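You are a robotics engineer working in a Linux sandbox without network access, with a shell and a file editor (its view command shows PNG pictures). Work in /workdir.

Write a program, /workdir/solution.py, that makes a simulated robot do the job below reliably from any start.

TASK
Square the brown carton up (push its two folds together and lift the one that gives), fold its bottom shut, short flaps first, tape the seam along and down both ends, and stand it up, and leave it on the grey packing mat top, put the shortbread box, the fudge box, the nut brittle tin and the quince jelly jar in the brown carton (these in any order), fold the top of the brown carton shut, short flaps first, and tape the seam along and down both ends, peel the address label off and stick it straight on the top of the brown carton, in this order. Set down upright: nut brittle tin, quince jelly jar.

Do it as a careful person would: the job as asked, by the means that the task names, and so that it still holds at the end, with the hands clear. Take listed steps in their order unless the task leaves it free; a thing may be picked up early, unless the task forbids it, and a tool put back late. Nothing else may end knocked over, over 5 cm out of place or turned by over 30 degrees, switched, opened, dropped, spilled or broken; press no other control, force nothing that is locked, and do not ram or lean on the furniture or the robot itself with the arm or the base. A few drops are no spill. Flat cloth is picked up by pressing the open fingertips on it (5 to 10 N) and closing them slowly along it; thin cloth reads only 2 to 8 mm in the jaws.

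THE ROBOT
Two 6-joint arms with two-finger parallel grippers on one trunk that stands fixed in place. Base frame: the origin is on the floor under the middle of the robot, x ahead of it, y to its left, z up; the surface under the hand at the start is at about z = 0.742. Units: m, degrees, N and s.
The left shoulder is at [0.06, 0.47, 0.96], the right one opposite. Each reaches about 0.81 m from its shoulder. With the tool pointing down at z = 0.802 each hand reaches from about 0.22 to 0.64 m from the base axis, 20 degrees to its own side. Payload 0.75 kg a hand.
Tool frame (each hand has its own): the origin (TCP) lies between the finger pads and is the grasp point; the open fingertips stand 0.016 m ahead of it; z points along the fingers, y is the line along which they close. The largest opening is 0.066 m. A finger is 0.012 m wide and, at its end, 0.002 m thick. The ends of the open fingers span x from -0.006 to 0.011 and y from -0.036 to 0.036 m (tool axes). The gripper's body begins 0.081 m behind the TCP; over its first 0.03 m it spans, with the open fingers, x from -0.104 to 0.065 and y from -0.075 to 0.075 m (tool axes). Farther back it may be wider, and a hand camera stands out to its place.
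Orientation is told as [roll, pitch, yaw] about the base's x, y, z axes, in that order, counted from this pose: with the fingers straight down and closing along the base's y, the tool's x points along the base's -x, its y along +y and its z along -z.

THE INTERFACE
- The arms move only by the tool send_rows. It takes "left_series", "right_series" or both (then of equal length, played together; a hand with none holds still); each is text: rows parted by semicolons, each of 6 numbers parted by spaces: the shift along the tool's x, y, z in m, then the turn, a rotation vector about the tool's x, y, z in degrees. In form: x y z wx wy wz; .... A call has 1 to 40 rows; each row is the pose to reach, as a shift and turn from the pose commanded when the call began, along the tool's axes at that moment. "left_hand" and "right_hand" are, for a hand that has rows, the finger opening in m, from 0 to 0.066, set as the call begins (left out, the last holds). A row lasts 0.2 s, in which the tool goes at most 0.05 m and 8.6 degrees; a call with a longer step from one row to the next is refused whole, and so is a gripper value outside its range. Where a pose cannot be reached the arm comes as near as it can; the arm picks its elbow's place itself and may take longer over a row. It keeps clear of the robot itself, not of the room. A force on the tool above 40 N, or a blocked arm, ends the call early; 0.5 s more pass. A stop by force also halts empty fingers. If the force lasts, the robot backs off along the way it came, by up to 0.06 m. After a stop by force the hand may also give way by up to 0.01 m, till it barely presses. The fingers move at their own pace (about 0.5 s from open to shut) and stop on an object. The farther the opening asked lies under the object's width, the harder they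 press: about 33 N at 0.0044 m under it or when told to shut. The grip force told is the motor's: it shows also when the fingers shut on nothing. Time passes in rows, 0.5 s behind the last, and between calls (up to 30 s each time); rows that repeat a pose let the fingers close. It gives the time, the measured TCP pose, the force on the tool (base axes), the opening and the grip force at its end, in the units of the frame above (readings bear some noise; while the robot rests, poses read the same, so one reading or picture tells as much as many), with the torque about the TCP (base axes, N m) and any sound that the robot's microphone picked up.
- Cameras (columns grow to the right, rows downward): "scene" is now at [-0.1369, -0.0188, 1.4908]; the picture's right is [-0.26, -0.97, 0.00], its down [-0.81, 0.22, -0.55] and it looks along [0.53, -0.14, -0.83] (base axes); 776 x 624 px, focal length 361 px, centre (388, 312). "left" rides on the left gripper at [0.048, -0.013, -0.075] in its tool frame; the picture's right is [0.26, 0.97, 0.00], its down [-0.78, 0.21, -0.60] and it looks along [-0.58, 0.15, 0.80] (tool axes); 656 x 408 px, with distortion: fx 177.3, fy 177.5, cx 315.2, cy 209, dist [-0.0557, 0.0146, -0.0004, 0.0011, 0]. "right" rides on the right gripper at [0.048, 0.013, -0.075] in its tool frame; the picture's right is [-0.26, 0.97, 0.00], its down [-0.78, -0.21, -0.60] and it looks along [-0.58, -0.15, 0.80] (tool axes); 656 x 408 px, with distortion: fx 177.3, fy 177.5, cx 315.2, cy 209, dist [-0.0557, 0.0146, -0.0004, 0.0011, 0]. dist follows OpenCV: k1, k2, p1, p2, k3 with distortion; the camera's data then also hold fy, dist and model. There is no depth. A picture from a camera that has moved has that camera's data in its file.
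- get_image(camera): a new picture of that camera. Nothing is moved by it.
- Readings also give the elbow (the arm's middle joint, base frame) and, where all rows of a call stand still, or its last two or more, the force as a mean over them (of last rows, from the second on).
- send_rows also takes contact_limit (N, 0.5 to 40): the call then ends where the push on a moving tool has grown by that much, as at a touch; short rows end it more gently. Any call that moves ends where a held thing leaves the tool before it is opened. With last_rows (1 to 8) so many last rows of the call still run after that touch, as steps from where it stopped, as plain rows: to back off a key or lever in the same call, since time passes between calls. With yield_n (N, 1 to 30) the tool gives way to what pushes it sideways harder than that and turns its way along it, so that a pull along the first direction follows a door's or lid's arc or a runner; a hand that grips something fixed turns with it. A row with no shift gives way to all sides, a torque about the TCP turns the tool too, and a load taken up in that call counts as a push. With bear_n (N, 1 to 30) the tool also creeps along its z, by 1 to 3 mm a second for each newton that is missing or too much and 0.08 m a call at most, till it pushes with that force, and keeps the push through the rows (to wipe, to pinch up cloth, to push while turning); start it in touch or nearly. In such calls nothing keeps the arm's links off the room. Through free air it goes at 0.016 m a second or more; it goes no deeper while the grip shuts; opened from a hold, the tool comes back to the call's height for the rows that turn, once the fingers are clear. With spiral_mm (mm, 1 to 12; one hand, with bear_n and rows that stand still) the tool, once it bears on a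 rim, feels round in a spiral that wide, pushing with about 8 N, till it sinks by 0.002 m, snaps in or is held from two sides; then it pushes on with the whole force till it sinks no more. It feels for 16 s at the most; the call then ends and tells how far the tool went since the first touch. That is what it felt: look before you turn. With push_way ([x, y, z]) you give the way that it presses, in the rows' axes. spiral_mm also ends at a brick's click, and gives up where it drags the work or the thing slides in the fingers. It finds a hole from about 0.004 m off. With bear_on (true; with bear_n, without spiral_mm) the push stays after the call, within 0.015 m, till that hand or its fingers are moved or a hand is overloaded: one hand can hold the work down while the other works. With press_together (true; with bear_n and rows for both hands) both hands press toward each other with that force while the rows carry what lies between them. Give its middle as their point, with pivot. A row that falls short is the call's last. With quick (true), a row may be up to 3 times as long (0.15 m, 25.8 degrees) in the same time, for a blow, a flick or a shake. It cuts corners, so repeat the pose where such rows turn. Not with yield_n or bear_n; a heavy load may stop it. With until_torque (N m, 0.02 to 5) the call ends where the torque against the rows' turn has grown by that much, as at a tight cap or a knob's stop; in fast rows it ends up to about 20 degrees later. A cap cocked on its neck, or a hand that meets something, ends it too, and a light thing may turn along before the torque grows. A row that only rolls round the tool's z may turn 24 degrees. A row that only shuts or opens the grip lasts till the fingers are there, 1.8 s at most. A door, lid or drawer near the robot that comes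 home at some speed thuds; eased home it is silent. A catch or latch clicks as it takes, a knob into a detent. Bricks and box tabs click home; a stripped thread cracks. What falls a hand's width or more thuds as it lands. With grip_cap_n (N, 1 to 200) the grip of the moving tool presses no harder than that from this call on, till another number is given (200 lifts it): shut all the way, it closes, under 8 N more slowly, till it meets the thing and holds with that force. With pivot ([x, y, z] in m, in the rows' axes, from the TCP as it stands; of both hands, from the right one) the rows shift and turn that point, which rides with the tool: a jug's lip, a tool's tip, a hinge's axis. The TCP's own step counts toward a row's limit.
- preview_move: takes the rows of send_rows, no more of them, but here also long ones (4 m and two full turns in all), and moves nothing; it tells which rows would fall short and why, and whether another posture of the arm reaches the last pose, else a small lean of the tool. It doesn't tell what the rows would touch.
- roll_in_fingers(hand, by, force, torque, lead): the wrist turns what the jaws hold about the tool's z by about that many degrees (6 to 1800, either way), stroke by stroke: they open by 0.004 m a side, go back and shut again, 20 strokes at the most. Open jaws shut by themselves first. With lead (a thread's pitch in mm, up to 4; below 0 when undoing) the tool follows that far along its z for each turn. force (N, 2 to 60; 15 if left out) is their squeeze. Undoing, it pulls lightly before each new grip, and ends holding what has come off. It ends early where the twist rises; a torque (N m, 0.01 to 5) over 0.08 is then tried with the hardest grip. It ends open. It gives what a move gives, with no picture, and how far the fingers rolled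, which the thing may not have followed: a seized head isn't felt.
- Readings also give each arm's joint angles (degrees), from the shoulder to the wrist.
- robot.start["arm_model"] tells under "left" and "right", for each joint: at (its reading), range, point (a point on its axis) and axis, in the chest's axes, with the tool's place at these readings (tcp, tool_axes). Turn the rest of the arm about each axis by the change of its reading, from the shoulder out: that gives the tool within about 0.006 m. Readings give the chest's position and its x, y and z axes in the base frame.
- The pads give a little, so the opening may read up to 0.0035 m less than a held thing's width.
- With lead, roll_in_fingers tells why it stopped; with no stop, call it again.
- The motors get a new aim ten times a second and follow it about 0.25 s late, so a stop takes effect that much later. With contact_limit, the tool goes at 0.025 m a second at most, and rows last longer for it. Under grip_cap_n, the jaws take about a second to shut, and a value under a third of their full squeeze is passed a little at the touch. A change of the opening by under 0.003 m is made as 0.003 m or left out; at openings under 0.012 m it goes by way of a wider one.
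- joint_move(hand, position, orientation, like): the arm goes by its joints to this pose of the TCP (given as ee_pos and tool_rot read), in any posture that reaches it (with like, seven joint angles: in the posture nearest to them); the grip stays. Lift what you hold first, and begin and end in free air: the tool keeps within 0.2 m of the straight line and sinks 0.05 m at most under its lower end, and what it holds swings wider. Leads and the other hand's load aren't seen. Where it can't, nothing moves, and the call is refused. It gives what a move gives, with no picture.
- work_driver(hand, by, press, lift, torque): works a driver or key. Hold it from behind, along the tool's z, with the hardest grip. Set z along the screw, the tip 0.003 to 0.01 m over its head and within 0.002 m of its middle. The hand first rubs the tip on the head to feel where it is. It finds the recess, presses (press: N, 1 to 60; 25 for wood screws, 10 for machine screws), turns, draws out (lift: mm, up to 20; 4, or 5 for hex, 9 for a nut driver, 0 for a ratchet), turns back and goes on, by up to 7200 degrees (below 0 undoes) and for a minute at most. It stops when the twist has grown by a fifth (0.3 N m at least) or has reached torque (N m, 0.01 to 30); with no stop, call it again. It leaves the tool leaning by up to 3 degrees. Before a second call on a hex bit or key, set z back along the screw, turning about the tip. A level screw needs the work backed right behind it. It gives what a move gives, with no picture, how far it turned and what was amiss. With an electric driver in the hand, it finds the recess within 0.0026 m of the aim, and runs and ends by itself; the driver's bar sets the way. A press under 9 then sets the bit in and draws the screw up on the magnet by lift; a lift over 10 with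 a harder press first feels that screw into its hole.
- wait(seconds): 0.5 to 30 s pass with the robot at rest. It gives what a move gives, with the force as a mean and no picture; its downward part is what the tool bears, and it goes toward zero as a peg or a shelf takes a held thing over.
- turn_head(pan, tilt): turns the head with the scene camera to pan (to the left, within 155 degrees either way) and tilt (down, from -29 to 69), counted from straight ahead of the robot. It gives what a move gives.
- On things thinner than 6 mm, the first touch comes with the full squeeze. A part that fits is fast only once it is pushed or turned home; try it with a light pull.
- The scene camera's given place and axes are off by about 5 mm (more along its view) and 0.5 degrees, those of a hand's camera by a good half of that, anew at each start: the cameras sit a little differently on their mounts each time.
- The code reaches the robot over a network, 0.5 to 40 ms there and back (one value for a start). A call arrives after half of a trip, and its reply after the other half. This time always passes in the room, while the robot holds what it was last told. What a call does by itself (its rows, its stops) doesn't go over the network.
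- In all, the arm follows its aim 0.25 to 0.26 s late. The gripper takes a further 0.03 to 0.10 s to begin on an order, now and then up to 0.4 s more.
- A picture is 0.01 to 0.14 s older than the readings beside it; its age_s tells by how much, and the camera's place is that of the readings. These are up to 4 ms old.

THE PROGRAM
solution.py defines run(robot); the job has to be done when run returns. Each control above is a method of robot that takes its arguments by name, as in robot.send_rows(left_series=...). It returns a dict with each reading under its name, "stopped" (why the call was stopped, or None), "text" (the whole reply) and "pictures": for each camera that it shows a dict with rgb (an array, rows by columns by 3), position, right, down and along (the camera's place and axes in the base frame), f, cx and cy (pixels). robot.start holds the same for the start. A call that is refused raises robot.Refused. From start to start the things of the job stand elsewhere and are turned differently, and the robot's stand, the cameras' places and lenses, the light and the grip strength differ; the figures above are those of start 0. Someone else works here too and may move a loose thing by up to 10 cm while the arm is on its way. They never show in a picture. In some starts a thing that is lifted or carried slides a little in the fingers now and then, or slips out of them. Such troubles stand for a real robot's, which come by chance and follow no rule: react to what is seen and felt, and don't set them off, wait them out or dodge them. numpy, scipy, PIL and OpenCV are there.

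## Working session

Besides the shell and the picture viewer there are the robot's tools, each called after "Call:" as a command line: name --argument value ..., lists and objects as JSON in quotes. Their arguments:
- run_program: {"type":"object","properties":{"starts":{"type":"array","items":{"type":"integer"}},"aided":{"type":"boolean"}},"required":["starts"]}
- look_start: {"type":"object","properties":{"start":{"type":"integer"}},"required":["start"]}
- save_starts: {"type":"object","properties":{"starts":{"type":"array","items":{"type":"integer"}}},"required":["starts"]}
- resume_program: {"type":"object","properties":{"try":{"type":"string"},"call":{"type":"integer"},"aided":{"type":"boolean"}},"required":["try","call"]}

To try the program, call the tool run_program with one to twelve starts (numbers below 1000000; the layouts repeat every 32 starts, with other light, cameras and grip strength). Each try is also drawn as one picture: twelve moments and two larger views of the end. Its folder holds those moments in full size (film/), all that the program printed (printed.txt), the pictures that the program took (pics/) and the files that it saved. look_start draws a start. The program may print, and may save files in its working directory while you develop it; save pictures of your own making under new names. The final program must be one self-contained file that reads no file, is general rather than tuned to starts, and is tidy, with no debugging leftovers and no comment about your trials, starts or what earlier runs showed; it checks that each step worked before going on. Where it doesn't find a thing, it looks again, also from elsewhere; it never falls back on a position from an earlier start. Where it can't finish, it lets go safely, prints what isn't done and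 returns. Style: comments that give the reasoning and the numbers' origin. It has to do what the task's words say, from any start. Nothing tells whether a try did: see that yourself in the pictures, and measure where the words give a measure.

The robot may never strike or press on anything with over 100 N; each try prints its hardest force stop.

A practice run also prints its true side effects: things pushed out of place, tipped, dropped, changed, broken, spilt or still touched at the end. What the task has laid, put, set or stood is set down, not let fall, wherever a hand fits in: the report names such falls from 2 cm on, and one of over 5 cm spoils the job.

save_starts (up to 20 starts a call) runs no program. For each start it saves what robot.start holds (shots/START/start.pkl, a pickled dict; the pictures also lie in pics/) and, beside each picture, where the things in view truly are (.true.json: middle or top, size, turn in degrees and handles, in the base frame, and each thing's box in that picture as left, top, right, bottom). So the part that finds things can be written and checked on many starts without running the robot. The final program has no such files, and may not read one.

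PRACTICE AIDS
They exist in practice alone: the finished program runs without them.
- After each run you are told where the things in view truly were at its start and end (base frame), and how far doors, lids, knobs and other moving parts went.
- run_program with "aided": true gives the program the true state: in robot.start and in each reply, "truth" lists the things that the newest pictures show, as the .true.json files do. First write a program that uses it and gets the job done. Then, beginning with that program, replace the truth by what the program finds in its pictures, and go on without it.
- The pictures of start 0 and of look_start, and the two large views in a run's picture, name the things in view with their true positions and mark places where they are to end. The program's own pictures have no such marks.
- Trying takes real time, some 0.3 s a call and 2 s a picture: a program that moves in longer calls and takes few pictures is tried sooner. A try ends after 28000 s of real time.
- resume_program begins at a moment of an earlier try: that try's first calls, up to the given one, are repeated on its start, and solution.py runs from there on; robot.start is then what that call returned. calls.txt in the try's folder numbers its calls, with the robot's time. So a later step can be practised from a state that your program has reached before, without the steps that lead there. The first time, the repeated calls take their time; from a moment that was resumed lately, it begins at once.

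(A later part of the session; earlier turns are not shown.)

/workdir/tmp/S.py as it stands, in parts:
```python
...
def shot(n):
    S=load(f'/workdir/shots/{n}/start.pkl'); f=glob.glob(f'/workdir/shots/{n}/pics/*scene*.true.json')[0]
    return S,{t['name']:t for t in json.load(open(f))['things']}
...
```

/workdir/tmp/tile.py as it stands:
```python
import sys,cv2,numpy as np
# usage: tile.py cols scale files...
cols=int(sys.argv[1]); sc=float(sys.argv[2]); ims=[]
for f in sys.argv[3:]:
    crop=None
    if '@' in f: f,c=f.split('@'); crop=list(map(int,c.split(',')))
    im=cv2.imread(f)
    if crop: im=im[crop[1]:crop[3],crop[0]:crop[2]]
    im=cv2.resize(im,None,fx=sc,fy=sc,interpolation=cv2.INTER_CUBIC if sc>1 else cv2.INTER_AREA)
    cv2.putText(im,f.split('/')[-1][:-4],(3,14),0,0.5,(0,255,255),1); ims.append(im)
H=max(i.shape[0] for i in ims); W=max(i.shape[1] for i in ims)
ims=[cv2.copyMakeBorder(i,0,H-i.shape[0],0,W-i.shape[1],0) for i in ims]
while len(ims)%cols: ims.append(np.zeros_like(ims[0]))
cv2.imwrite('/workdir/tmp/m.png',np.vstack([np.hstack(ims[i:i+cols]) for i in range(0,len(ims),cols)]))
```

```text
truly, at the start (base frame, m): grey packing mat top top [0.51, -0.16, 0.741], turned -90.0 degrees; shortbread box middle [0.382, 0.192, 0.76], turned -84.0 degrees; brown carton inside top [0.404, -0.125, 0.82], turned -90.0 degrees; fudge box middle [0.392, 0.074, 0.759], turned 177.0 degrees; nut brittle tin middle [0.562, 0.076, 0.771], turned -173.0 degrees; quince jelly jar middle [0.522, 0.167, 0.769], turned -105.0 degrees; address label middle [0.666, 0.173, 0.815], turned -98.0 degrees; brown carton left bottom flap middle [0.364, -0.09, 0.75], turned to 0.0 degrees (shut 90.0, open 0.0); brown carton front bottom flap middle [0.36, -0.125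, 0.743], turned to 0.0 degrees (shut 90.0, open 0.0); brown carton left wall middle [0.449, -0.09, 0.75], turned to 2.0 degrees (shut 90.0, open 0.0); brown carton back bottom flap middle [0.36, -0.275, 0.752], turned to 0.0 degrees (shut 90.0, open 0.0); brown carton back wall middle [0.449, -0.275, 0.752], turned to 178.0 degrees (shut 90.0, open 0.0); brown carton left top flap middle [0.534, -0.09, 0.75], turned to 0.0 degrees (shut 90.0, open 0.0); brown carton front top flap middle [0.537, -0.125, 0.743], turned to 0.0 degrees (shut 90.0, open 0.0); brown carton back top flap middle [0.537, -0.275, 0.752], turned to 0.0 degrees (shut 90.0, open 0.0)
truly, at the end (base frame, m): brown carton middle [0.449, -0.125, 0.743], turned -90.0 degrees; grey packing mat top top [0.51, -0.16, 0.741], turned -90.0 degrees; shortbread box middle [0.382, 0.192, 0.76], turned -84.0 degrees; brown carton inside top [0.404, -0.125, 0.82], turned -90.0 degrees; fudge box middle [0.392, 0.074, 0.759], turned 177.0 degrees; nut brittle tin middle [0.562, 0.076, 0.771], turned -173.0 degrees; quince jelly jar middle [0.522, 0.167, 0.769], turned -105.0 degrees; address label middle [0.666, 0.173, 0.815], turned -98.0 degrees; red tape gun middle [0.502, -0.482, 0.769], turned 0.0 degrees; brown carton right wall middle [0.449, -0.311, 0.746], turned to 2.0 degrees (shut 90.0, open 0.0); brown carton right bottom flap middle [0.364, -0.31, 0.746], turned to -0.0 degrees (shut 90.0, open 0.0); brown carton back wall middle [0.449, -0.275, 0.752], turned to 178.0 degrees (shut 90.0, open 0.0); brown carton back bottom flap middle [0.36, -0.275, 0.752], turned to 0.0 degrees (shut 90.0, open 0.0); brown carton back top flap middle [0.537, -0.275, 0.752], turned to 0.0 degrees (shut 90.0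, open 0.0); label feeder middle [0.691, 0.17, 0.777], turned -98.0 degrees; brown carton left wall middle [0.449, -0.09, 0.75], turned to 2.0 degrees (shut 90.0, open 0.0)
truly, parts that move: brown carton left bottom flap turns from 90 (shut) to 0 (open) degrees: 0 at the start, 0 to 0 on the way, 0 at the end; brown carton front bottom flap turns from 90 (shut) to 0 (open) degrees: 0 at the start, 0 to 0 on the way, 0 at the end; brown carton left wall turns from 90 (shut) to 0 (open) degrees: 2 at the start, 2 to 2 on the way, 2 at the end; brown carton back bottom flap turns from 90 (shut) to 0 (open) degrees: 0 at the start, 0 to 0 on the way, 0 at the end; brown carton back wall turns from 90 (shut) to 0 (open) degrees: 178 at the start, 178 to 178 on the way, 178 at the end; brown carton left top flap turns from 90 (shut) to 0 (open) degrees: 0 at the start, 0 to 0 on the way, 0 at the end; brown carton front top flap turns from 90 (shut) to 0 (open) degrees: 0 at the start, 0 to 0 on the way, 0 at the end; brown carton back top flap turns from 90 (shut) to 0 (open) degrees: 0 at the start, 0 to 0 on the way, 0 at the end

start 23: the program ran to its end; ended at 102 s after 91 calls; force stops 0; side effects: none; picture: runs/067_start23/film.png
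truly, at the start (base frame, m): grey packing mat top top [0.51, -0.06, 0.741], turned -90.0 degrees; shortbread box middle [0.437, 0.335, 0.76], turned 176.0 degrees; brown carton inside top [0.457, -0.053, 0.82], turned -97.0 degrees; fudge box middle [0.385, 0.235, 0.758], turned 139.0 degrees; nut brittle tin middle [0.523, 0.219, 0.771], turned 6.0 degrees; quince jelly jar middle [0.558, 0.329, 0.769], turned -101.0 degrees; address label middle [0.655, 0.234, 0.815], turned -77.0 degrees; brown carton front bottom flap middle [0.413, -0.048, 0.743], turned to 0.0 degrees (shut 90.0, open 0.0); brown carton left bottom flap middle [0.421, -0.013, 0.75], turned to 0.0 degrees (shut 90.0, open 0.0); brown carton back bottom flap middle [0.394, -0.196, 0.752], turned to 0.0 degrees (shut 90.0, open 0.0); brown carton left wall middle [0.505, -0.024, 0.75], turned to 2.0 degrees (shut 90.0, open 0.0); brown carton back wall middle [0.482, -0.207, 0.752], turned to 178.0 degrees (shut 90.0, open 0.0); brown carton left top flap middle [0.59, -0.034, 0.75], turned to 0.0 degrees (shut 90.0, open 0.0); brown carton front top flap middle [0.589, -0.07, 0.743], turned to 0.0 degrees (shut 90.0, open 0.0); brown carton back top flap middle [0.571, -0.218, 0.752], turned to 0.0 degrees (shut 90.0, open 0.0); label feeder middle [0.68, 0.24, 0.777], turned -77.0 degrees
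truly, at the end (base frame, m): brown carton middle [0.501, -0.059, 0.743], turned -97.0 degrees; grey packing mat top top [0.51, -0.06, 0.741], turned -90.0 degrees; shortbread box middle [0.437, 0.335, 0.76], turned 176.0 degrees; brown carton inside top [0.457, -0.053, 0.82], turned -97.0 degrees; fudge box middle [0.385, 0.235, 0.758], turned 139.0 degrees; nut brittle tin middle [0.523, 0.219, 0.771], turned 6.0 degrees; quince jelly jar middle [0.558, 0.329, 0.769], turned -101.0 degrees; address label middle [0.655, 0.234, 0.815], turned -77.0 degrees; red tape gun middle [0.543, -0.409, 0.769], turned -6.0 degrees; brown carton right wall middle [0.478, -0.243, 0.746], turned to 2.0 degrees (shut 90.0, open 0.0); brown carton right bottom flap middle [0.394, -0.232, 0.746], turned to -0.0 degrees (shut 90.0, open 0.0); brown carton back wall middle [0.482, -0.207, 0.752], turned to 178.0 degrees (shut 90.0, open 0.0); brown carton back bottom flap middle [0.394, -0.196, 0.752], turned to 0.0 degrees (shut 90.0, open 0.0); brown carton back top flap middle [0.571, -0.218, 0.752], turned to 0.0 degrees (shut 90.0, open 0.0); label feeder middle [0.68, 0.24, 0.777], turned -77.0 degrees; blue dot key middle [0.43, -0.655, 0.749], turned 0.0 degrees
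truly, parts that move: brown carton front bottom flap turns from 90 (shut) to 0 (open) degrees: 0 at the start, 0 to 0 on the way, 0 at the end; brown carton left bottom flap turns from 90 (shut) to 0 (open) degrees: 0 at the start, 0 to 0 on the way, 0 at the end; brown carton back bottom flap turns from 90 (shut) to 0 (open) degrees: 0 at the start, 0 to 0 on the way, 0 at the end; brown carton left wall turns from 90 (shut) to 0 (open) degrees: 2 at the start, 2 to 2 on the way, 2 at the end; brown carton back wall turns from 90 (shut) to 0 (open) degrees: 178 at the start, 178 to 178 on the way, 178 at the end; brown carton left top flap turns from 90 (shut) to 0 (open) degrees: 0 at the start, 0 to 0 on the way, 0 at the end; brown carton front top flap turns from 90 (shut) to 0 (open) degrees: 0 at the start, 0 to 0 on the way, 0 at the end; brown carton back top flap turns from 90 (shut) to 0 (open) degrees: 0 at the start, 0 to 0 on the way, 0 at the end

start 29: the program ran to its end; ended at 104 s after 91 calls; force stops 0; side effects: none; picture: runs/067_start29/film.png
truly, at the start (base frame, m): brown carton middle [0.438, -0.217, 0.743], turned -91.0 degrees; grey packing mat top top [0.46, -0.26, 0.741], turned -90.0 degrees; shortbread box middle [0.311, 0.101, 0.76], turned 103.0 degrees; brown carton inside top [0.393, -0.215, 0.82], turned -91.0 degrees; fudge box middle [0.361, -0.019, 0.759], turned -86.0 degrees; nut brittle tin middle [0.644, -0.067, 0.771], turned 95.0 degrees; quince jelly jar middle [0.404, 0.073, 0.769], turned 9.0 degrees; address label middle [0.565, 0.091, 0.815], turned -123.0 degrees; label feeder middle [0.586, 0.076, 0.777], turned -123.0 degrees; brown carton front bottom flap middle [0.349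, -0.214, 0.743], turned to 0.0 degrees (shut 90.0, open 0.0); brown carton left bottom flap middle [0.354, -0.179, 0.75], turned to 0.0 degrees (shut 90.0, open 0.0); brown carton back bottom flap middle [0.345, -0.364, 0.752], turned to 0.0 degrees (shut 90.0, open 0.0); brown carton left wall middle [0.439, -0.182, 0.75], turned to 2.0 degrees (shut 90.0, open 0.0); brown carton back wall middle [0.434, -0.366, 0.752], turned to 178.0 degrees (shut 90.0, open 0.0); brown carton left top flap middle [0.524, -0.184, 0.75], turned to 0.0 degrees (shut 90.0, open 0.0); brown carton front top flap middle [0.527, -0.219, 0.743], turned to 0.0 degrees (shut 90.0, open 0.0)
truly, at the end (base frame, m): brown carton middle [0.438, -0.217, 0.743], turned -91.0 degrees; grey packing mat top top [0.46, -0.26, 0.741], turned -90.0 degrees; shortbread box middle [0.311, 0.101, 0.76], turned 103.0 degrees; brown carton inside top [0.393, -0.215, 0.82], turned -91.0 degrees; fudge box middle [0.361, -0.019, 0.759], turned -86.0 degrees; nut brittle tin middle [0.644, -0.067, 0.771], turned 95.0 degrees; quince jelly jar middle [0.404, 0.073, 0.769], turned 9.0 degrees; address label middle [0.565, 0.091, 0.815], turned -123.0 degrees; red tape gun middle [0.467, -0.577, 0.769], turned 5.0 degrees; label feeder middle [0.586, 0.076, 0.777], turned -123.0 degrees; brown carton right bottom flap middle [0.348, -0.399, 0.746], turned to -0.0 degrees (shut 90.0, open 0.0); brown carton right wall middle [0.433, -0.402, 0.746], turned to 2.0 degrees (shut 90.0, open 0.0); brown carton back bottom flap middle [0.345, -0.364, 0.752], turned to 0.0 degrees (shut 90.0, open 0.0); brown carton back wall middle [0.434, -0.366, 0.752], turned to 178.0 degrees (shut 90.0, open 0.0); brown carton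 back top flap middle [0.523, -0.369, 0.752], turned to 0.0 degrees (shut 90.0, open 0.0); brown carton left wall middle [0.439, -0.182, 0.75], turned to 2.0 degrees (shut 90.0, open 0.0)
truly, parts that move: brown carton front bottom flap turns from 90 (shut) to 0 (open) degrees: 0 at the start, 0 to 0 on the way, 0 at the end; brown carton left bottom flap turns from 90 (shut) to 0 (open) degrees: 0 at the start, 0 to 0 on the way, 0 at the end; brown carton back bottom flap turns from 90 (shut) to 0 (open) degrees: 0 at the start, 0 to 0 on the way, 0 at the end; brown carton left wall turns from 90 (shut) to 0 (open) degrees: 2 at the start, 2 to 2 on the way, 2 at the end; brown carton back wall turns from 90 (shut) to 0 (open) degrees: 178 at the start, 178 to 178 on the way, 178 at the end; brown carton left top flap turns from 90 (shut) to 0 (open) degrees: 0 at the start, 0 to 0 on the way, 0 at the end; brown carton front top flap turns from 90 (shut) to 0 (open) degrees: 0 at the start, 0 to 0 on the way, 0 at the end; brown carton back top flap turns from 90 (shut) to 0 (open) degrees: 0 at the start, 0 to 0 on the way, 0 at the end

start 31: the program ran to its end; ended at 105 s after 91 calls; force stops 0; side effects: none; picture: runs/067_start31/film.png
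truly, at the start (base frame, m): grey packing mat top top [0.51, -0.11, 0.741], turned -90.0 degrees; shortbread box middle [0.393, 0.28, 0.76], turned -22.0 degrees; brown carton inside top [0.452, -0.073, 0.82], turned -77.0 degrees; fudge box middle [0.373, 0.148, 0.758], turned 43.0 degrees; nut brittle tin middle [0.501, 0.161, 0.771], turned -112.0 degrees; quince jelly jar middle [0.516, 0.252, 0.769], turned 25.0 degrees; address label middle [0.634, 0.183, 0.815], turned -80.0 degrees; brown carton left bottom flap middle [0.405, -0.048, 0.75], turned to 0.0 degrees (shut 90.0, open 0.0); brown carton front bottom flap middle [0.409, -0.083, 0.743], turned to 0.0 degrees (shut 90.0, open 0.0); brown carton left wall middle [0.487, -0.028, 0.75], turned to 2.0 degrees (shut 90.0, open 0.0); brown carton back bottom flap middle [0.443, -0.229, 0.752], turned to 0.0 degrees (shut 90.0, open 0.0); brown carton back wall middle [0.53, -0.208, 0.752], turned to 178.0 degrees (shut 90.0, open 0.0); brown carton left top flap middle [0.57, -0.009, 0.75], turned to 0.0 degrees (shut 90.0, open 0.0)
truly, at the end (base frame, m): brown carton middle [0.495, -0.063, 0.743], turned -77.0 degrees; grey packing mat top top [0.51, -0.11, 0.741], turned -90.0 degrees; shortbread box middle [0.393, 0.28, 0.76], turned -22.0 degrees; brown carton inside top [0.452, -0.073, 0.82], turned -77.0 degrees; fudge box middle [0.373, 0.148, 0.758], turned 43.0 degrees; nut brittle tin middle [0.501, 0.161, 0.771], turned -112.0 degrees; quince jelly jar middle [0.516, 0.252, 0.769], turned 25.0 degrees; address label middle [0.634, 0.183, 0.815], turned -80.0 degrees; red tape gun middle [0.503, -0.424, 0.769], turned 9.0 degrees; brown carton back bottom flap middle [0.443, -0.229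, 0.752], turned to 0.0 degrees (shut 90.0, open 0.0); label feeder middle [0.66, 0.187, 0.777], turned -80.0 degrees; brown carton back wall middle [0.53, -0.208, 0.752], turned to 178.0 degrees (shut 90.0, open 0.0); brown carton left wall middle [0.487, -0.028, 0.75], turned to 2.0 degrees (shut 90.0, open 0.0); brown carton left top flap middle [0.57, -0.009, 0.75], turned to 0.0 degrees (shut 90.0, open 0.0); blue dot key middle [0.43, -0.705, 0.749], turned 0.0 degrees; yellow dot key middle [0.371, -0.705, 0.749], turned 0.0 degrees
truly, parts that move: brown carton left bottom flap turns from 90 (shut) to 0 (open) degrees: 0 at the start, 0 to 0 on the way, 0 at the end; brown carton front bottom flap turns from 90 (shut) to 0 (open) degrees: 0 at the start, 0 to 0 on the way, 0 at the end; brown carton left wall turns from 90 (shut) to 0 (open) degrees: 2 at the start, 2 to 2 on the way, 2 at the end; brown carton back bottom flap turns from 90 (shut) to 0 (open) degrees: 0 at the start, 0 to 0 on the way, 0 at the end; brown carton back wall turns from 90 (shut) to 0 (open) degrees: 178 at the start, 178 to 178 on the way, 178 at the end; brown carton left top flap turns from 90 (shut) to 0 (open) degrees: 0 at the start, 0 to 0 on the way, 0 at the end; brown carton front top flap turns from 90 (shut) to 0 (open) degrees: 0 at the start, 0 to 0 on the way, 0 at the end; brown carton right bottom flap turns from 90 (shut) to 0 (open) degrees: -0 at the start, -0 to -0 on the way, -0 at the end

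start 34: the program ran to its end; ended at 104 s after 91 calls; force stops 0; side effects: none; picture: runs/067_start34/film.png
truly, at the start (base frame, m): grey packing mat top top [0.46, -0.16, 0.741], turned -90.0 degrees; shortbread box middle [0.354, 0.215, 0.76], turned -160.0 degrees; brown carton inside top [0.437, -0.097, 0.82], turned -112.0 degrees; fudge box middle [0.351, 0.11, 0.758], turned -158.0 degrees; nut brittle tin middle [0.451, 0.101, 0.771], turned 3.0 degrees; quince jelly jar middle [0.484, 0.214, 0.769], turned -100.0 degrees; address label middle [0.598, 0.142, 0.815], turned -112.0 degrees; brown carton back bottom flap middle [0.341, -0.22, 0.752], turned to 0.0 degrees (shut 90.0, open 0.0); brown carton front bottom flap middle [0.396, -0.081, 0.743], turned to 0.0 degrees (shut 90.0, open 0.0); brown carton back wall middle [0.424, -0.253, 0.752], turned to 178.0 degrees (shut 90.0, open 0.0); brown carton left bottom flap middle [0.413, -0.05, 0.75], turned to 0.0 degrees (shut 90.0, open 0.0); label feeder middle [0.622, 0.132, 0.777], turned -112.0 degrees; brown carton left wall middle [0.492, -0.081, 0.75], turned to 2.0 degrees (shut 90.0, open 0.0); brown carton back top flap middle [0.506, -0.285, 0.752], turned to 0.0 degrees (shut 90.0, open 0.0); brown carton front top flap middle [0.561, -0.146, 0.743], turned to 0.0 degrees (shut 90.0, open 0.0); brown carton left top flap middle [0.571, -0.112, 0.75], turned to 0.0 degrees (shut 90.0, open 0.0)
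truly, at the end (base frame, m): brown carton middle [0.479, -0.113, 0.743], turned -112.0 degrees; grey packing mat top top [0.46, -0.16, 0.741], turned -90.0 degrees; shortbread box middle [0.354, 0.215, 0.76], turned -160.0 degrees; brown carton inside top [0.437, -0.097, 0.82], turned -112.0 degrees; fudge box middle [0.351, 0.11, 0.758], turned -158.0 degrees; nut brittle tin middle [0.451, 0.101, 0.771], turned 3.0 degrees; quince jelly jar middle [0.484, 0.214, 0.769], turned -100.0 degrees; address label middle [0.598, 0.142, 0.815], turned -112.0 degrees; red tape gun middle [0.51, -0.499, 0.769], turned 7.0 degrees; brown carton right wall middle [0.411, -0.286, 0.746], turned to 2.0 degrees (shut 90.0, open 0.0); brown carton right top flap middle [0.49, -0.317, 0.746], turned to -0.0 degrees (shut 90.0, open 0.0); label feeder middle [0.622, 0.132, 0.777], turned -112.0 degrees; brown carton back wall middle [0.424, -0.253, 0.752], turned to 178.0 degrees (shut 90.0, open 0.0); brown carton left bottom flap middle [0.413, -0.05, 0.75], turned to 0.0 degrees (shut 90.0, open 0.0); brown carton right bottom flap middle [0.332, -0.254, 0.746], turned to -0.0 degrees (shut 90.0, open 0.0); brown carton back top flap middle [0.506, -0.285, 0.752], turned to 0.0 degrees (shut 90.0, open 0.0)
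truly, parts that move: brown carton back bottom flap turns from 90 (shut) to 0 (open) degrees: 0 at the start, 0 to 0 on the way, 0 at the end; brown carton front bottom flap turns from 90 (shut) to 0 (open) degrees: 0 at the start, 0 to 0 on the way, 0 at the end; brown carton back wall turns from 90 (shut) to 0 (open) degrees: 178 at the start, 178 to 178 on the way, 178 at the end; brown carton left bottom flap turns from 90 (shut) to 0 (open) degrees: 0 at the start, 0 to 0 on the way, 0 at the end; brown carton left wall turns from 90 (shut) to 0 (open) degrees: 2 at the start, 2 to 2 on the way, 2 at the end; brown carton back top flap turns from 90 (shut) to 0 (open) degrees: 0 at the start, 0 to 0 on the way, 0 at the end; brown carton front top flap turns from 90 (shut) to 0 (open) degrees: 0 at the start, 0 to 0 on the way, 0 at the end; brown carton left top flap turns from 90 (shut) to 0 (open) degrees: 0 at the start, 0 to 0 on the way, 0 at the end

start 37: the program ran to its end; ended at 99 s after 91 calls; force stops 0; side effects: none; picture: runs/067_start37/film.png
truly, at the start (base frame, m): grey packing mat top top [0.41, -0.21, 0.741], turned -90.0 degrees; shortbread box middle [0.321, 0.166, 0.76], turned -1.0 degrees; brown carton inside top [0.344, -0.182, 0.82], turned -89.0 degrees; fudge box middle [0.301, 0.055, 0.758], turned 0.0 degrees; nut brittle tin middle [0.448, 0.05, 0.771], turned -94.0 degrees; quince jelly jar middle [0.452, 0.125, 0.769], turned 65.0 degrees; address label middle [0.625, 0.088, 0.815], turned -88.0 degrees; brown carton front bottom flap middle [0.299, -0.183, 0.743], turned to 0.0 degrees (shut 90.0, open 0.0); brown carton back wall middle [0.391, -0.331, 0.752], turned to 178.0 degrees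 (shut 90.0, open 0.0); brown carton left wall middle [0.388, -0.146, 0.75], turned to 2.0 degrees (shut 90.0, open 0.0); brown carton left bottom flap middle [0.303, -0.148, 0.75], turned to 0.0 degrees (shut 90.0, open 0.0); brown carton back bottom flap middle [0.303, -0.333, 0.752], turned to 0.0 degrees (shut 90.0, open 0.0); brown carton front top flap middle [0.477, -0.18, 0.743], turned to 0.0 degrees (shut 90.0, open 0.0); brown carton left top flap middle [0.472, -0.144, 0.75], turned to 0.0 degrees (shut 90.0, open 0.0); brown carton back top flap middle [0.48, -0.329, 0.752], turned to 0.0 degrees (shut 90.0, open 0.0); red tape gun middle [0.449, -0.517, 0.769], turned 6.0 degrees
truly, at the end (base frame, m): brown carton middle [0.388, -0.181, 0.743], turned -89.0 degrees; grey packing mat top top [0.41, -0.21, 0.741], turned -90.0 degrees; shortbread box middle [0.321, 0.166, 0.76], turned -1.0 degrees; brown carton inside top [0.344, -0.182, 0.82], turned -89.0 degrees; fudge box middle [0.301, 0.055, 0.758], turned 0.0 degrees; nut brittle tin middle [0.448, 0.05, 0.771], turned -94.0 degrees; quince jelly jar middle [0.452, 0.125, 0.769], turned 65.0 degrees; address label middle [0.625, 0.088, 0.815], turned -88.0 degrees; red tape gun middle [0.449, -0.517, 0.769], turned 6.0 degrees; brown carton right bottom flap middle [0.307, -0.368, 0.746], turned to -0.0 degrees (shut 90.0, open 0.0); brown carton back bottom flap middle [0.303, -0.333, 0.752], turned to 0.0 degrees (shut 90.0, open 0.0); brown carton back wall middle [0.391, -0.331, 0.752], turned to 178.0 degrees (shut 90.0, open 0.0); brown carton back top flap middle [0.48, -0.329, 0.752], turned to 0.0 degrees (shut 90.0, open 0.0); brown carton left wall middle [0.388, -0.146, 0.75],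 turned to 2.0 degrees (shut 90.0, open 0.0); blue dot key middle [0.33, -0.805, 0.749], turned 0.0 degrees; brown carton left bottom flap middle [0.303, -0.148, 0.75], turned to 0.0 degrees (shut 90.0, open 0.0)
truly, parts that move: brown carton front bottom flap turns from 90 (shut) to 0 (open) degrees: 0 at the start, 0 to 0 on the way, 0 at the end; brown carton back wall turns from 90 (shut) to 0 (open) degrees: 178 at the start, 178 to 178 on the way, 178 at the end; brown carton left wall turns from 90 (shut) to 0 (open) degrees: 2 at the start, 2 to 2 on the way, 2 at the end; brown carton left bottom flap turns from 90 (shut) to 0 (open) degrees: 0 at the start, 0 to 0 on the way, 0 at the end; brown carton back bottom flap turns from 90 (shut) to 0 (open) degrees: 0 at the start, 0 to 0 on the way, 0 at the end; brown carton front top flap turns from 90 (shut) to 0 (open) degrees: 0 at the start, 0 to 0 on the way, 0 at the end; brown carton left top flap turns from 90 (shut) to 0 (open) degrees: 0 at the start, 0 to 0 on the way, 0 at the end; brown carton back top flap turns from 90 (shut) to 0 (open) degrees: 0 at the start, 0 to 0 on the way, 0 at the end
```

```bash
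cd /workdir; for d in runs/067_*; do echo $d $(grep -c "shot.*None" $d/log.txt) $(grep -c refused $d/log.txt) $(grep -h "^mat\|STUCK\|^time" $d/log.txt | cut -c1-150); done; cat runs/067_start7/log.txt | cut -c1-200
```

```text
runs/067_start1 5 0 mat [ 0.5117 -0.2105 0.0264] scene [-0.0058 -0.0007 0.0052 -0.1595 -0.344 -0.1986] kept 19 time 94.5 150.1321 3.6421
runs/067_start10 2 0 mat [ 0.4073 -0.26 0.0328] scene [ 0.0003 -0. 0.0033 0.1041 -0.5029 0.0506] kept 22 time 93.5 153.0802 3.6205
runs/067_start12 9 0 mat [ 0.4606 -0.1605 0.1849] scene [-0.0015 0.0001 0.0007 0.0194 -0.0566 -0.0891] kept 15 time 100.7 160.5296 3.488
runs/067_start14 2 0 mat [ 0.4114 -0.0596 -0.0649] scene [-0.0023 -0.0033 -0.0063 -0.0208 -0.1578 0.099 ] kept 20 time 93.7 137.721 4.4604
runs/067_start16 10 0 mat [ 0.5122 -0.1586 0.1484] scene [ 0.0014 -0.0009 -0.0059 -0.2481 0.085 0.2723] kept 13 time 99.0 158.8528 3.7474
runs/067_start23 3 0 mat [ 0.5094 -0.0625 -0.3393] scene [-0.0047 -0.0043 0.0012 -0.203 -0.127 0.4178] kept 21 time 96.8 160.5778 3.7897
runs/067_start29 9 0 mat [ 0.4545 -0.2597 -0.1459] scene [-0.0023 -0. -0.0041 0.024 0.1342 -0.0107] kept 14 time 98.4 144.7251 3.7203
runs/067_start31 6 0 mat [ 0.5098 -0.1089 -0.1271] scene [-0.0024 -0.0045 0.005 -0.1319 0.3125 -0.0134] kept 18 time 100.2 143.7159 3.4484
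runs/067_start34 0 0 mat [ 0.4552 -0.1566 0.4637] scene [ 0. 0.0065 -0.0055 -0.3038 0.3361 -0.3512] kept 24 time 98.9 146.7242 3.7888
runs/067_start37 4 0 mat [ 0.4056 -0.2116 -0.3065] scene [-0.0012 0.0001 -0.0062 0.0118 0.1549 0.0754] kept 18 time 94.4 155.4894 4.65
runs/067_start7 9 0 mat [ 0.4603 -0.1574 0.0483] scene [-0.0001 -0.0014 -0.0015 0.3019 -0.047 -0.1751] kept 15 time 98.8 159.0237 3.5341
runs/067_start8 7 0 mat [ 0.4542 -0.2131 -0.4196] scene [ 0.0013 -0.0016 -0.0097 0.3171 -0.48 0.3806] kept 16 time 99.7 163.375 3.9333
shot left [65. 33. 64. 17. 52.  9.] None
shot left [ 67.  -1. 114. -25.  38.  83.] 45
shot left [ 25.  32.  81.  70.  71. 133.] None
shot left [ 34.  15. 109. 102.  27.   3.] 43
shot left [ 77.  26.  91.  91. -25.   2.] None
shot left [ 86.  46.  56. 113. -73.  75.] None
shot left [ 53.  -1. 114.  25.  38. -83.] 43
shot left [  40.   39.   47.    9.   89. -143.] 48
shot left [ 77.  26.  91. -89.  25. -58.] None
shot left [  73.   -2.  133. -110.   32. -111.] 52
shot left [  34.   15.  109.  -78.  -27. -137.] 54
shot left [  32.   31.   67. -145.  -73.   21.] None
shot right [31. 29. 71. 35. 72. 40.] 46
shot right [ 23. -33. 143.  27.  43.  71.] 43
shot right [ -3.  14. 111.  72.  72. 119.] 59
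shot right [ 47.  17.  89. -21.  43. 117.] 36
shot right [ 79.  45.  42. -33.  81. 112.] 64
shot right [ 84.  13. 113. -72.  72.   2.] 60
shot right [ 18.  12.  90.   9.  74. -66.] 46
shot right [ 43. -17. 124. -10.  69. -90.] None
shot right [  39.   36.   53.    9.   87. -143.] 37
shot right [   7.    9.  101. -142.  -65.  -30.] 59
shot right [ 84.  13. 113. 108. -72.  22.] None
shot right [ 54.  29.  71. 145. -72. -20.] None
adjust [0.16 0.15 0.14 0.13 0.13 0.17 0.13 0.24 0.2  0.09 0.2  0.2  0.21 0.21 0.18]
mat [ 0.4603 -0.1574  0.0483] scene [-0.0001 -0.0014 -0.0015  0.3019 -0.047  -0.1751] kept 15 
left [ 0.083  0.09   0.021 -0.332  0.112 -1.675 -0.     0.003 -0.     0.002  0.001 -0.001  0.125  0.078  0.111] 
right [-1.318  0.05   0.219  4.618 -0.255 -1.832 -0.    -0.003  0.004  0.001  0.002 -0.008  0.234 -0.034 -0.121]
time 98.8 159.0237 3.5341
```

```bash
cd /workdir && ls runs/067_start16/pics | head -8; ls runs/067_start16/pics | wc -l; grep -n "shot" runs/067_start16/log.txt | awk '{print $NF}' | tr '\n' ' '; python3 tmp/tile.py 6 0.42 $(ls runs/067_start16/pics/*_left.png | tail -n +2 | head -12) $(ls runs/067_start16/pics/*_right.png | tail -n +2 | head -12)
```

```text
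000_left.json
000_left.png
000_right.json
000_right.png
000_scene.json
000_scene.png
008_scene.json
008_scene.png
64
None 39 41 39 None None None None 54 27 37 56 29 41 38 None 39 None 39 None 53 None None 35 
```

View /workdir/tmp/m.png

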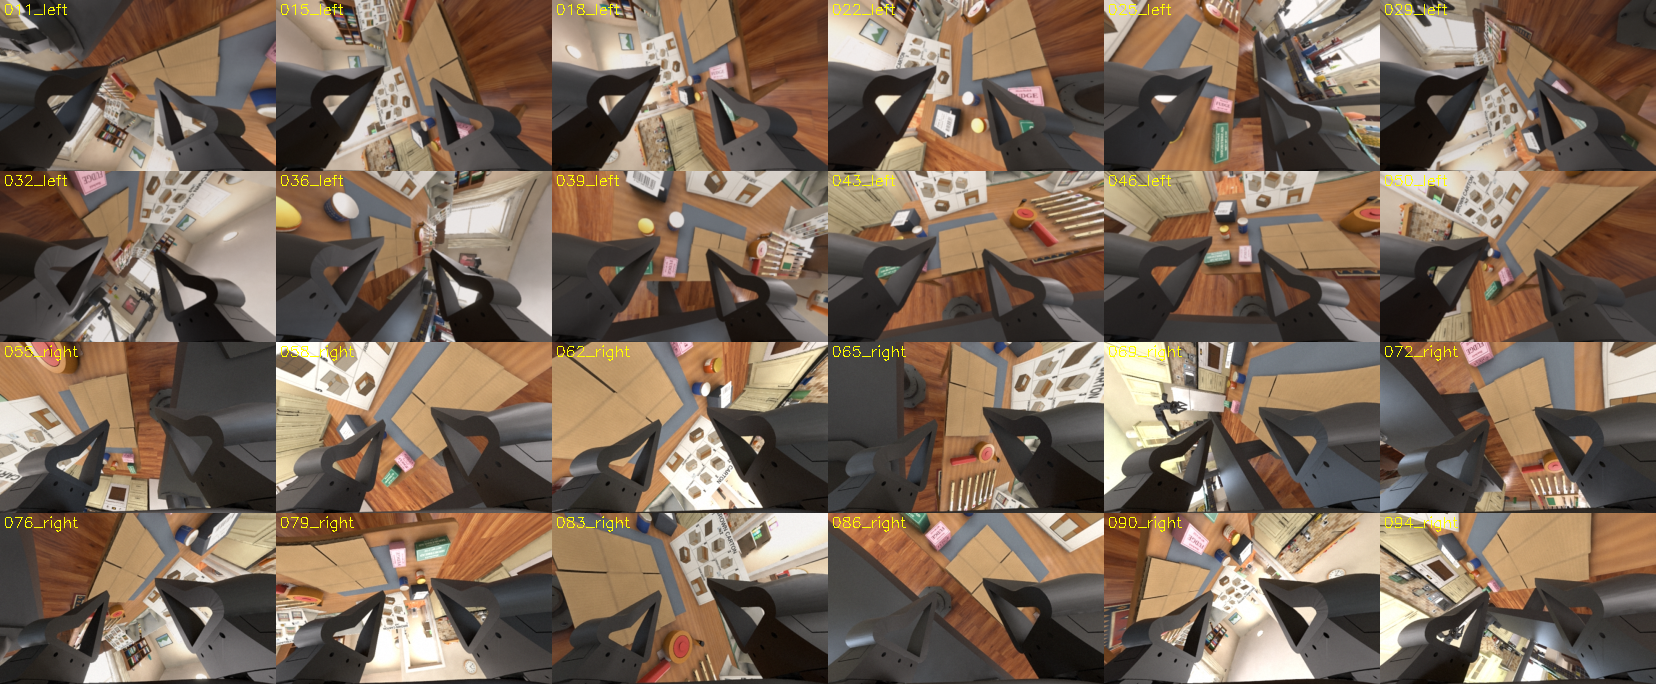

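```bash
cd /workdir && wc -l dev/*.py
```

```text
   533 dev/base.py
    89 dev/carton.py
   151 dev/dbg.py
    16 dev/e1.py
    15 dev/e10.py
    20 dev/e11.py
    10 dev/e12.py
    10 dev/e13.py
    12 dev/e14.py
    26 dev/e15.py
    22 dev/e16.py
    28 dev/e17.py
    17 dev/e18.py
    24 dev/e19.py
    11 dev/e2.py
    10 dev/e20.py
    20 dev/e21.py
    22 dev/e22.py
    10 dev/e23.py
    31 dev/e24.py
    36 dev/e25.py
    36 dev/e26.py
    17 dev/e27.py
    13 dev/e28.py
    10 dev/e29.py
    20 dev/e3.py
    33 dev/e4.py
    24 dev/e5.py
    61 dev/e6.py
    56 dev/e7.py
    37 dev/e8.py
    40 dev/e9.py
    41 dev/fake.py
   348 dev/job1.py
    98 dev/job2.py
   103 dev/job3.py
   129 dev/job4.py
    73 dev/job5.py
    34 dev/kin.py
    83 dev/lib0.py
   283 dev/see.py
  2652 total
```

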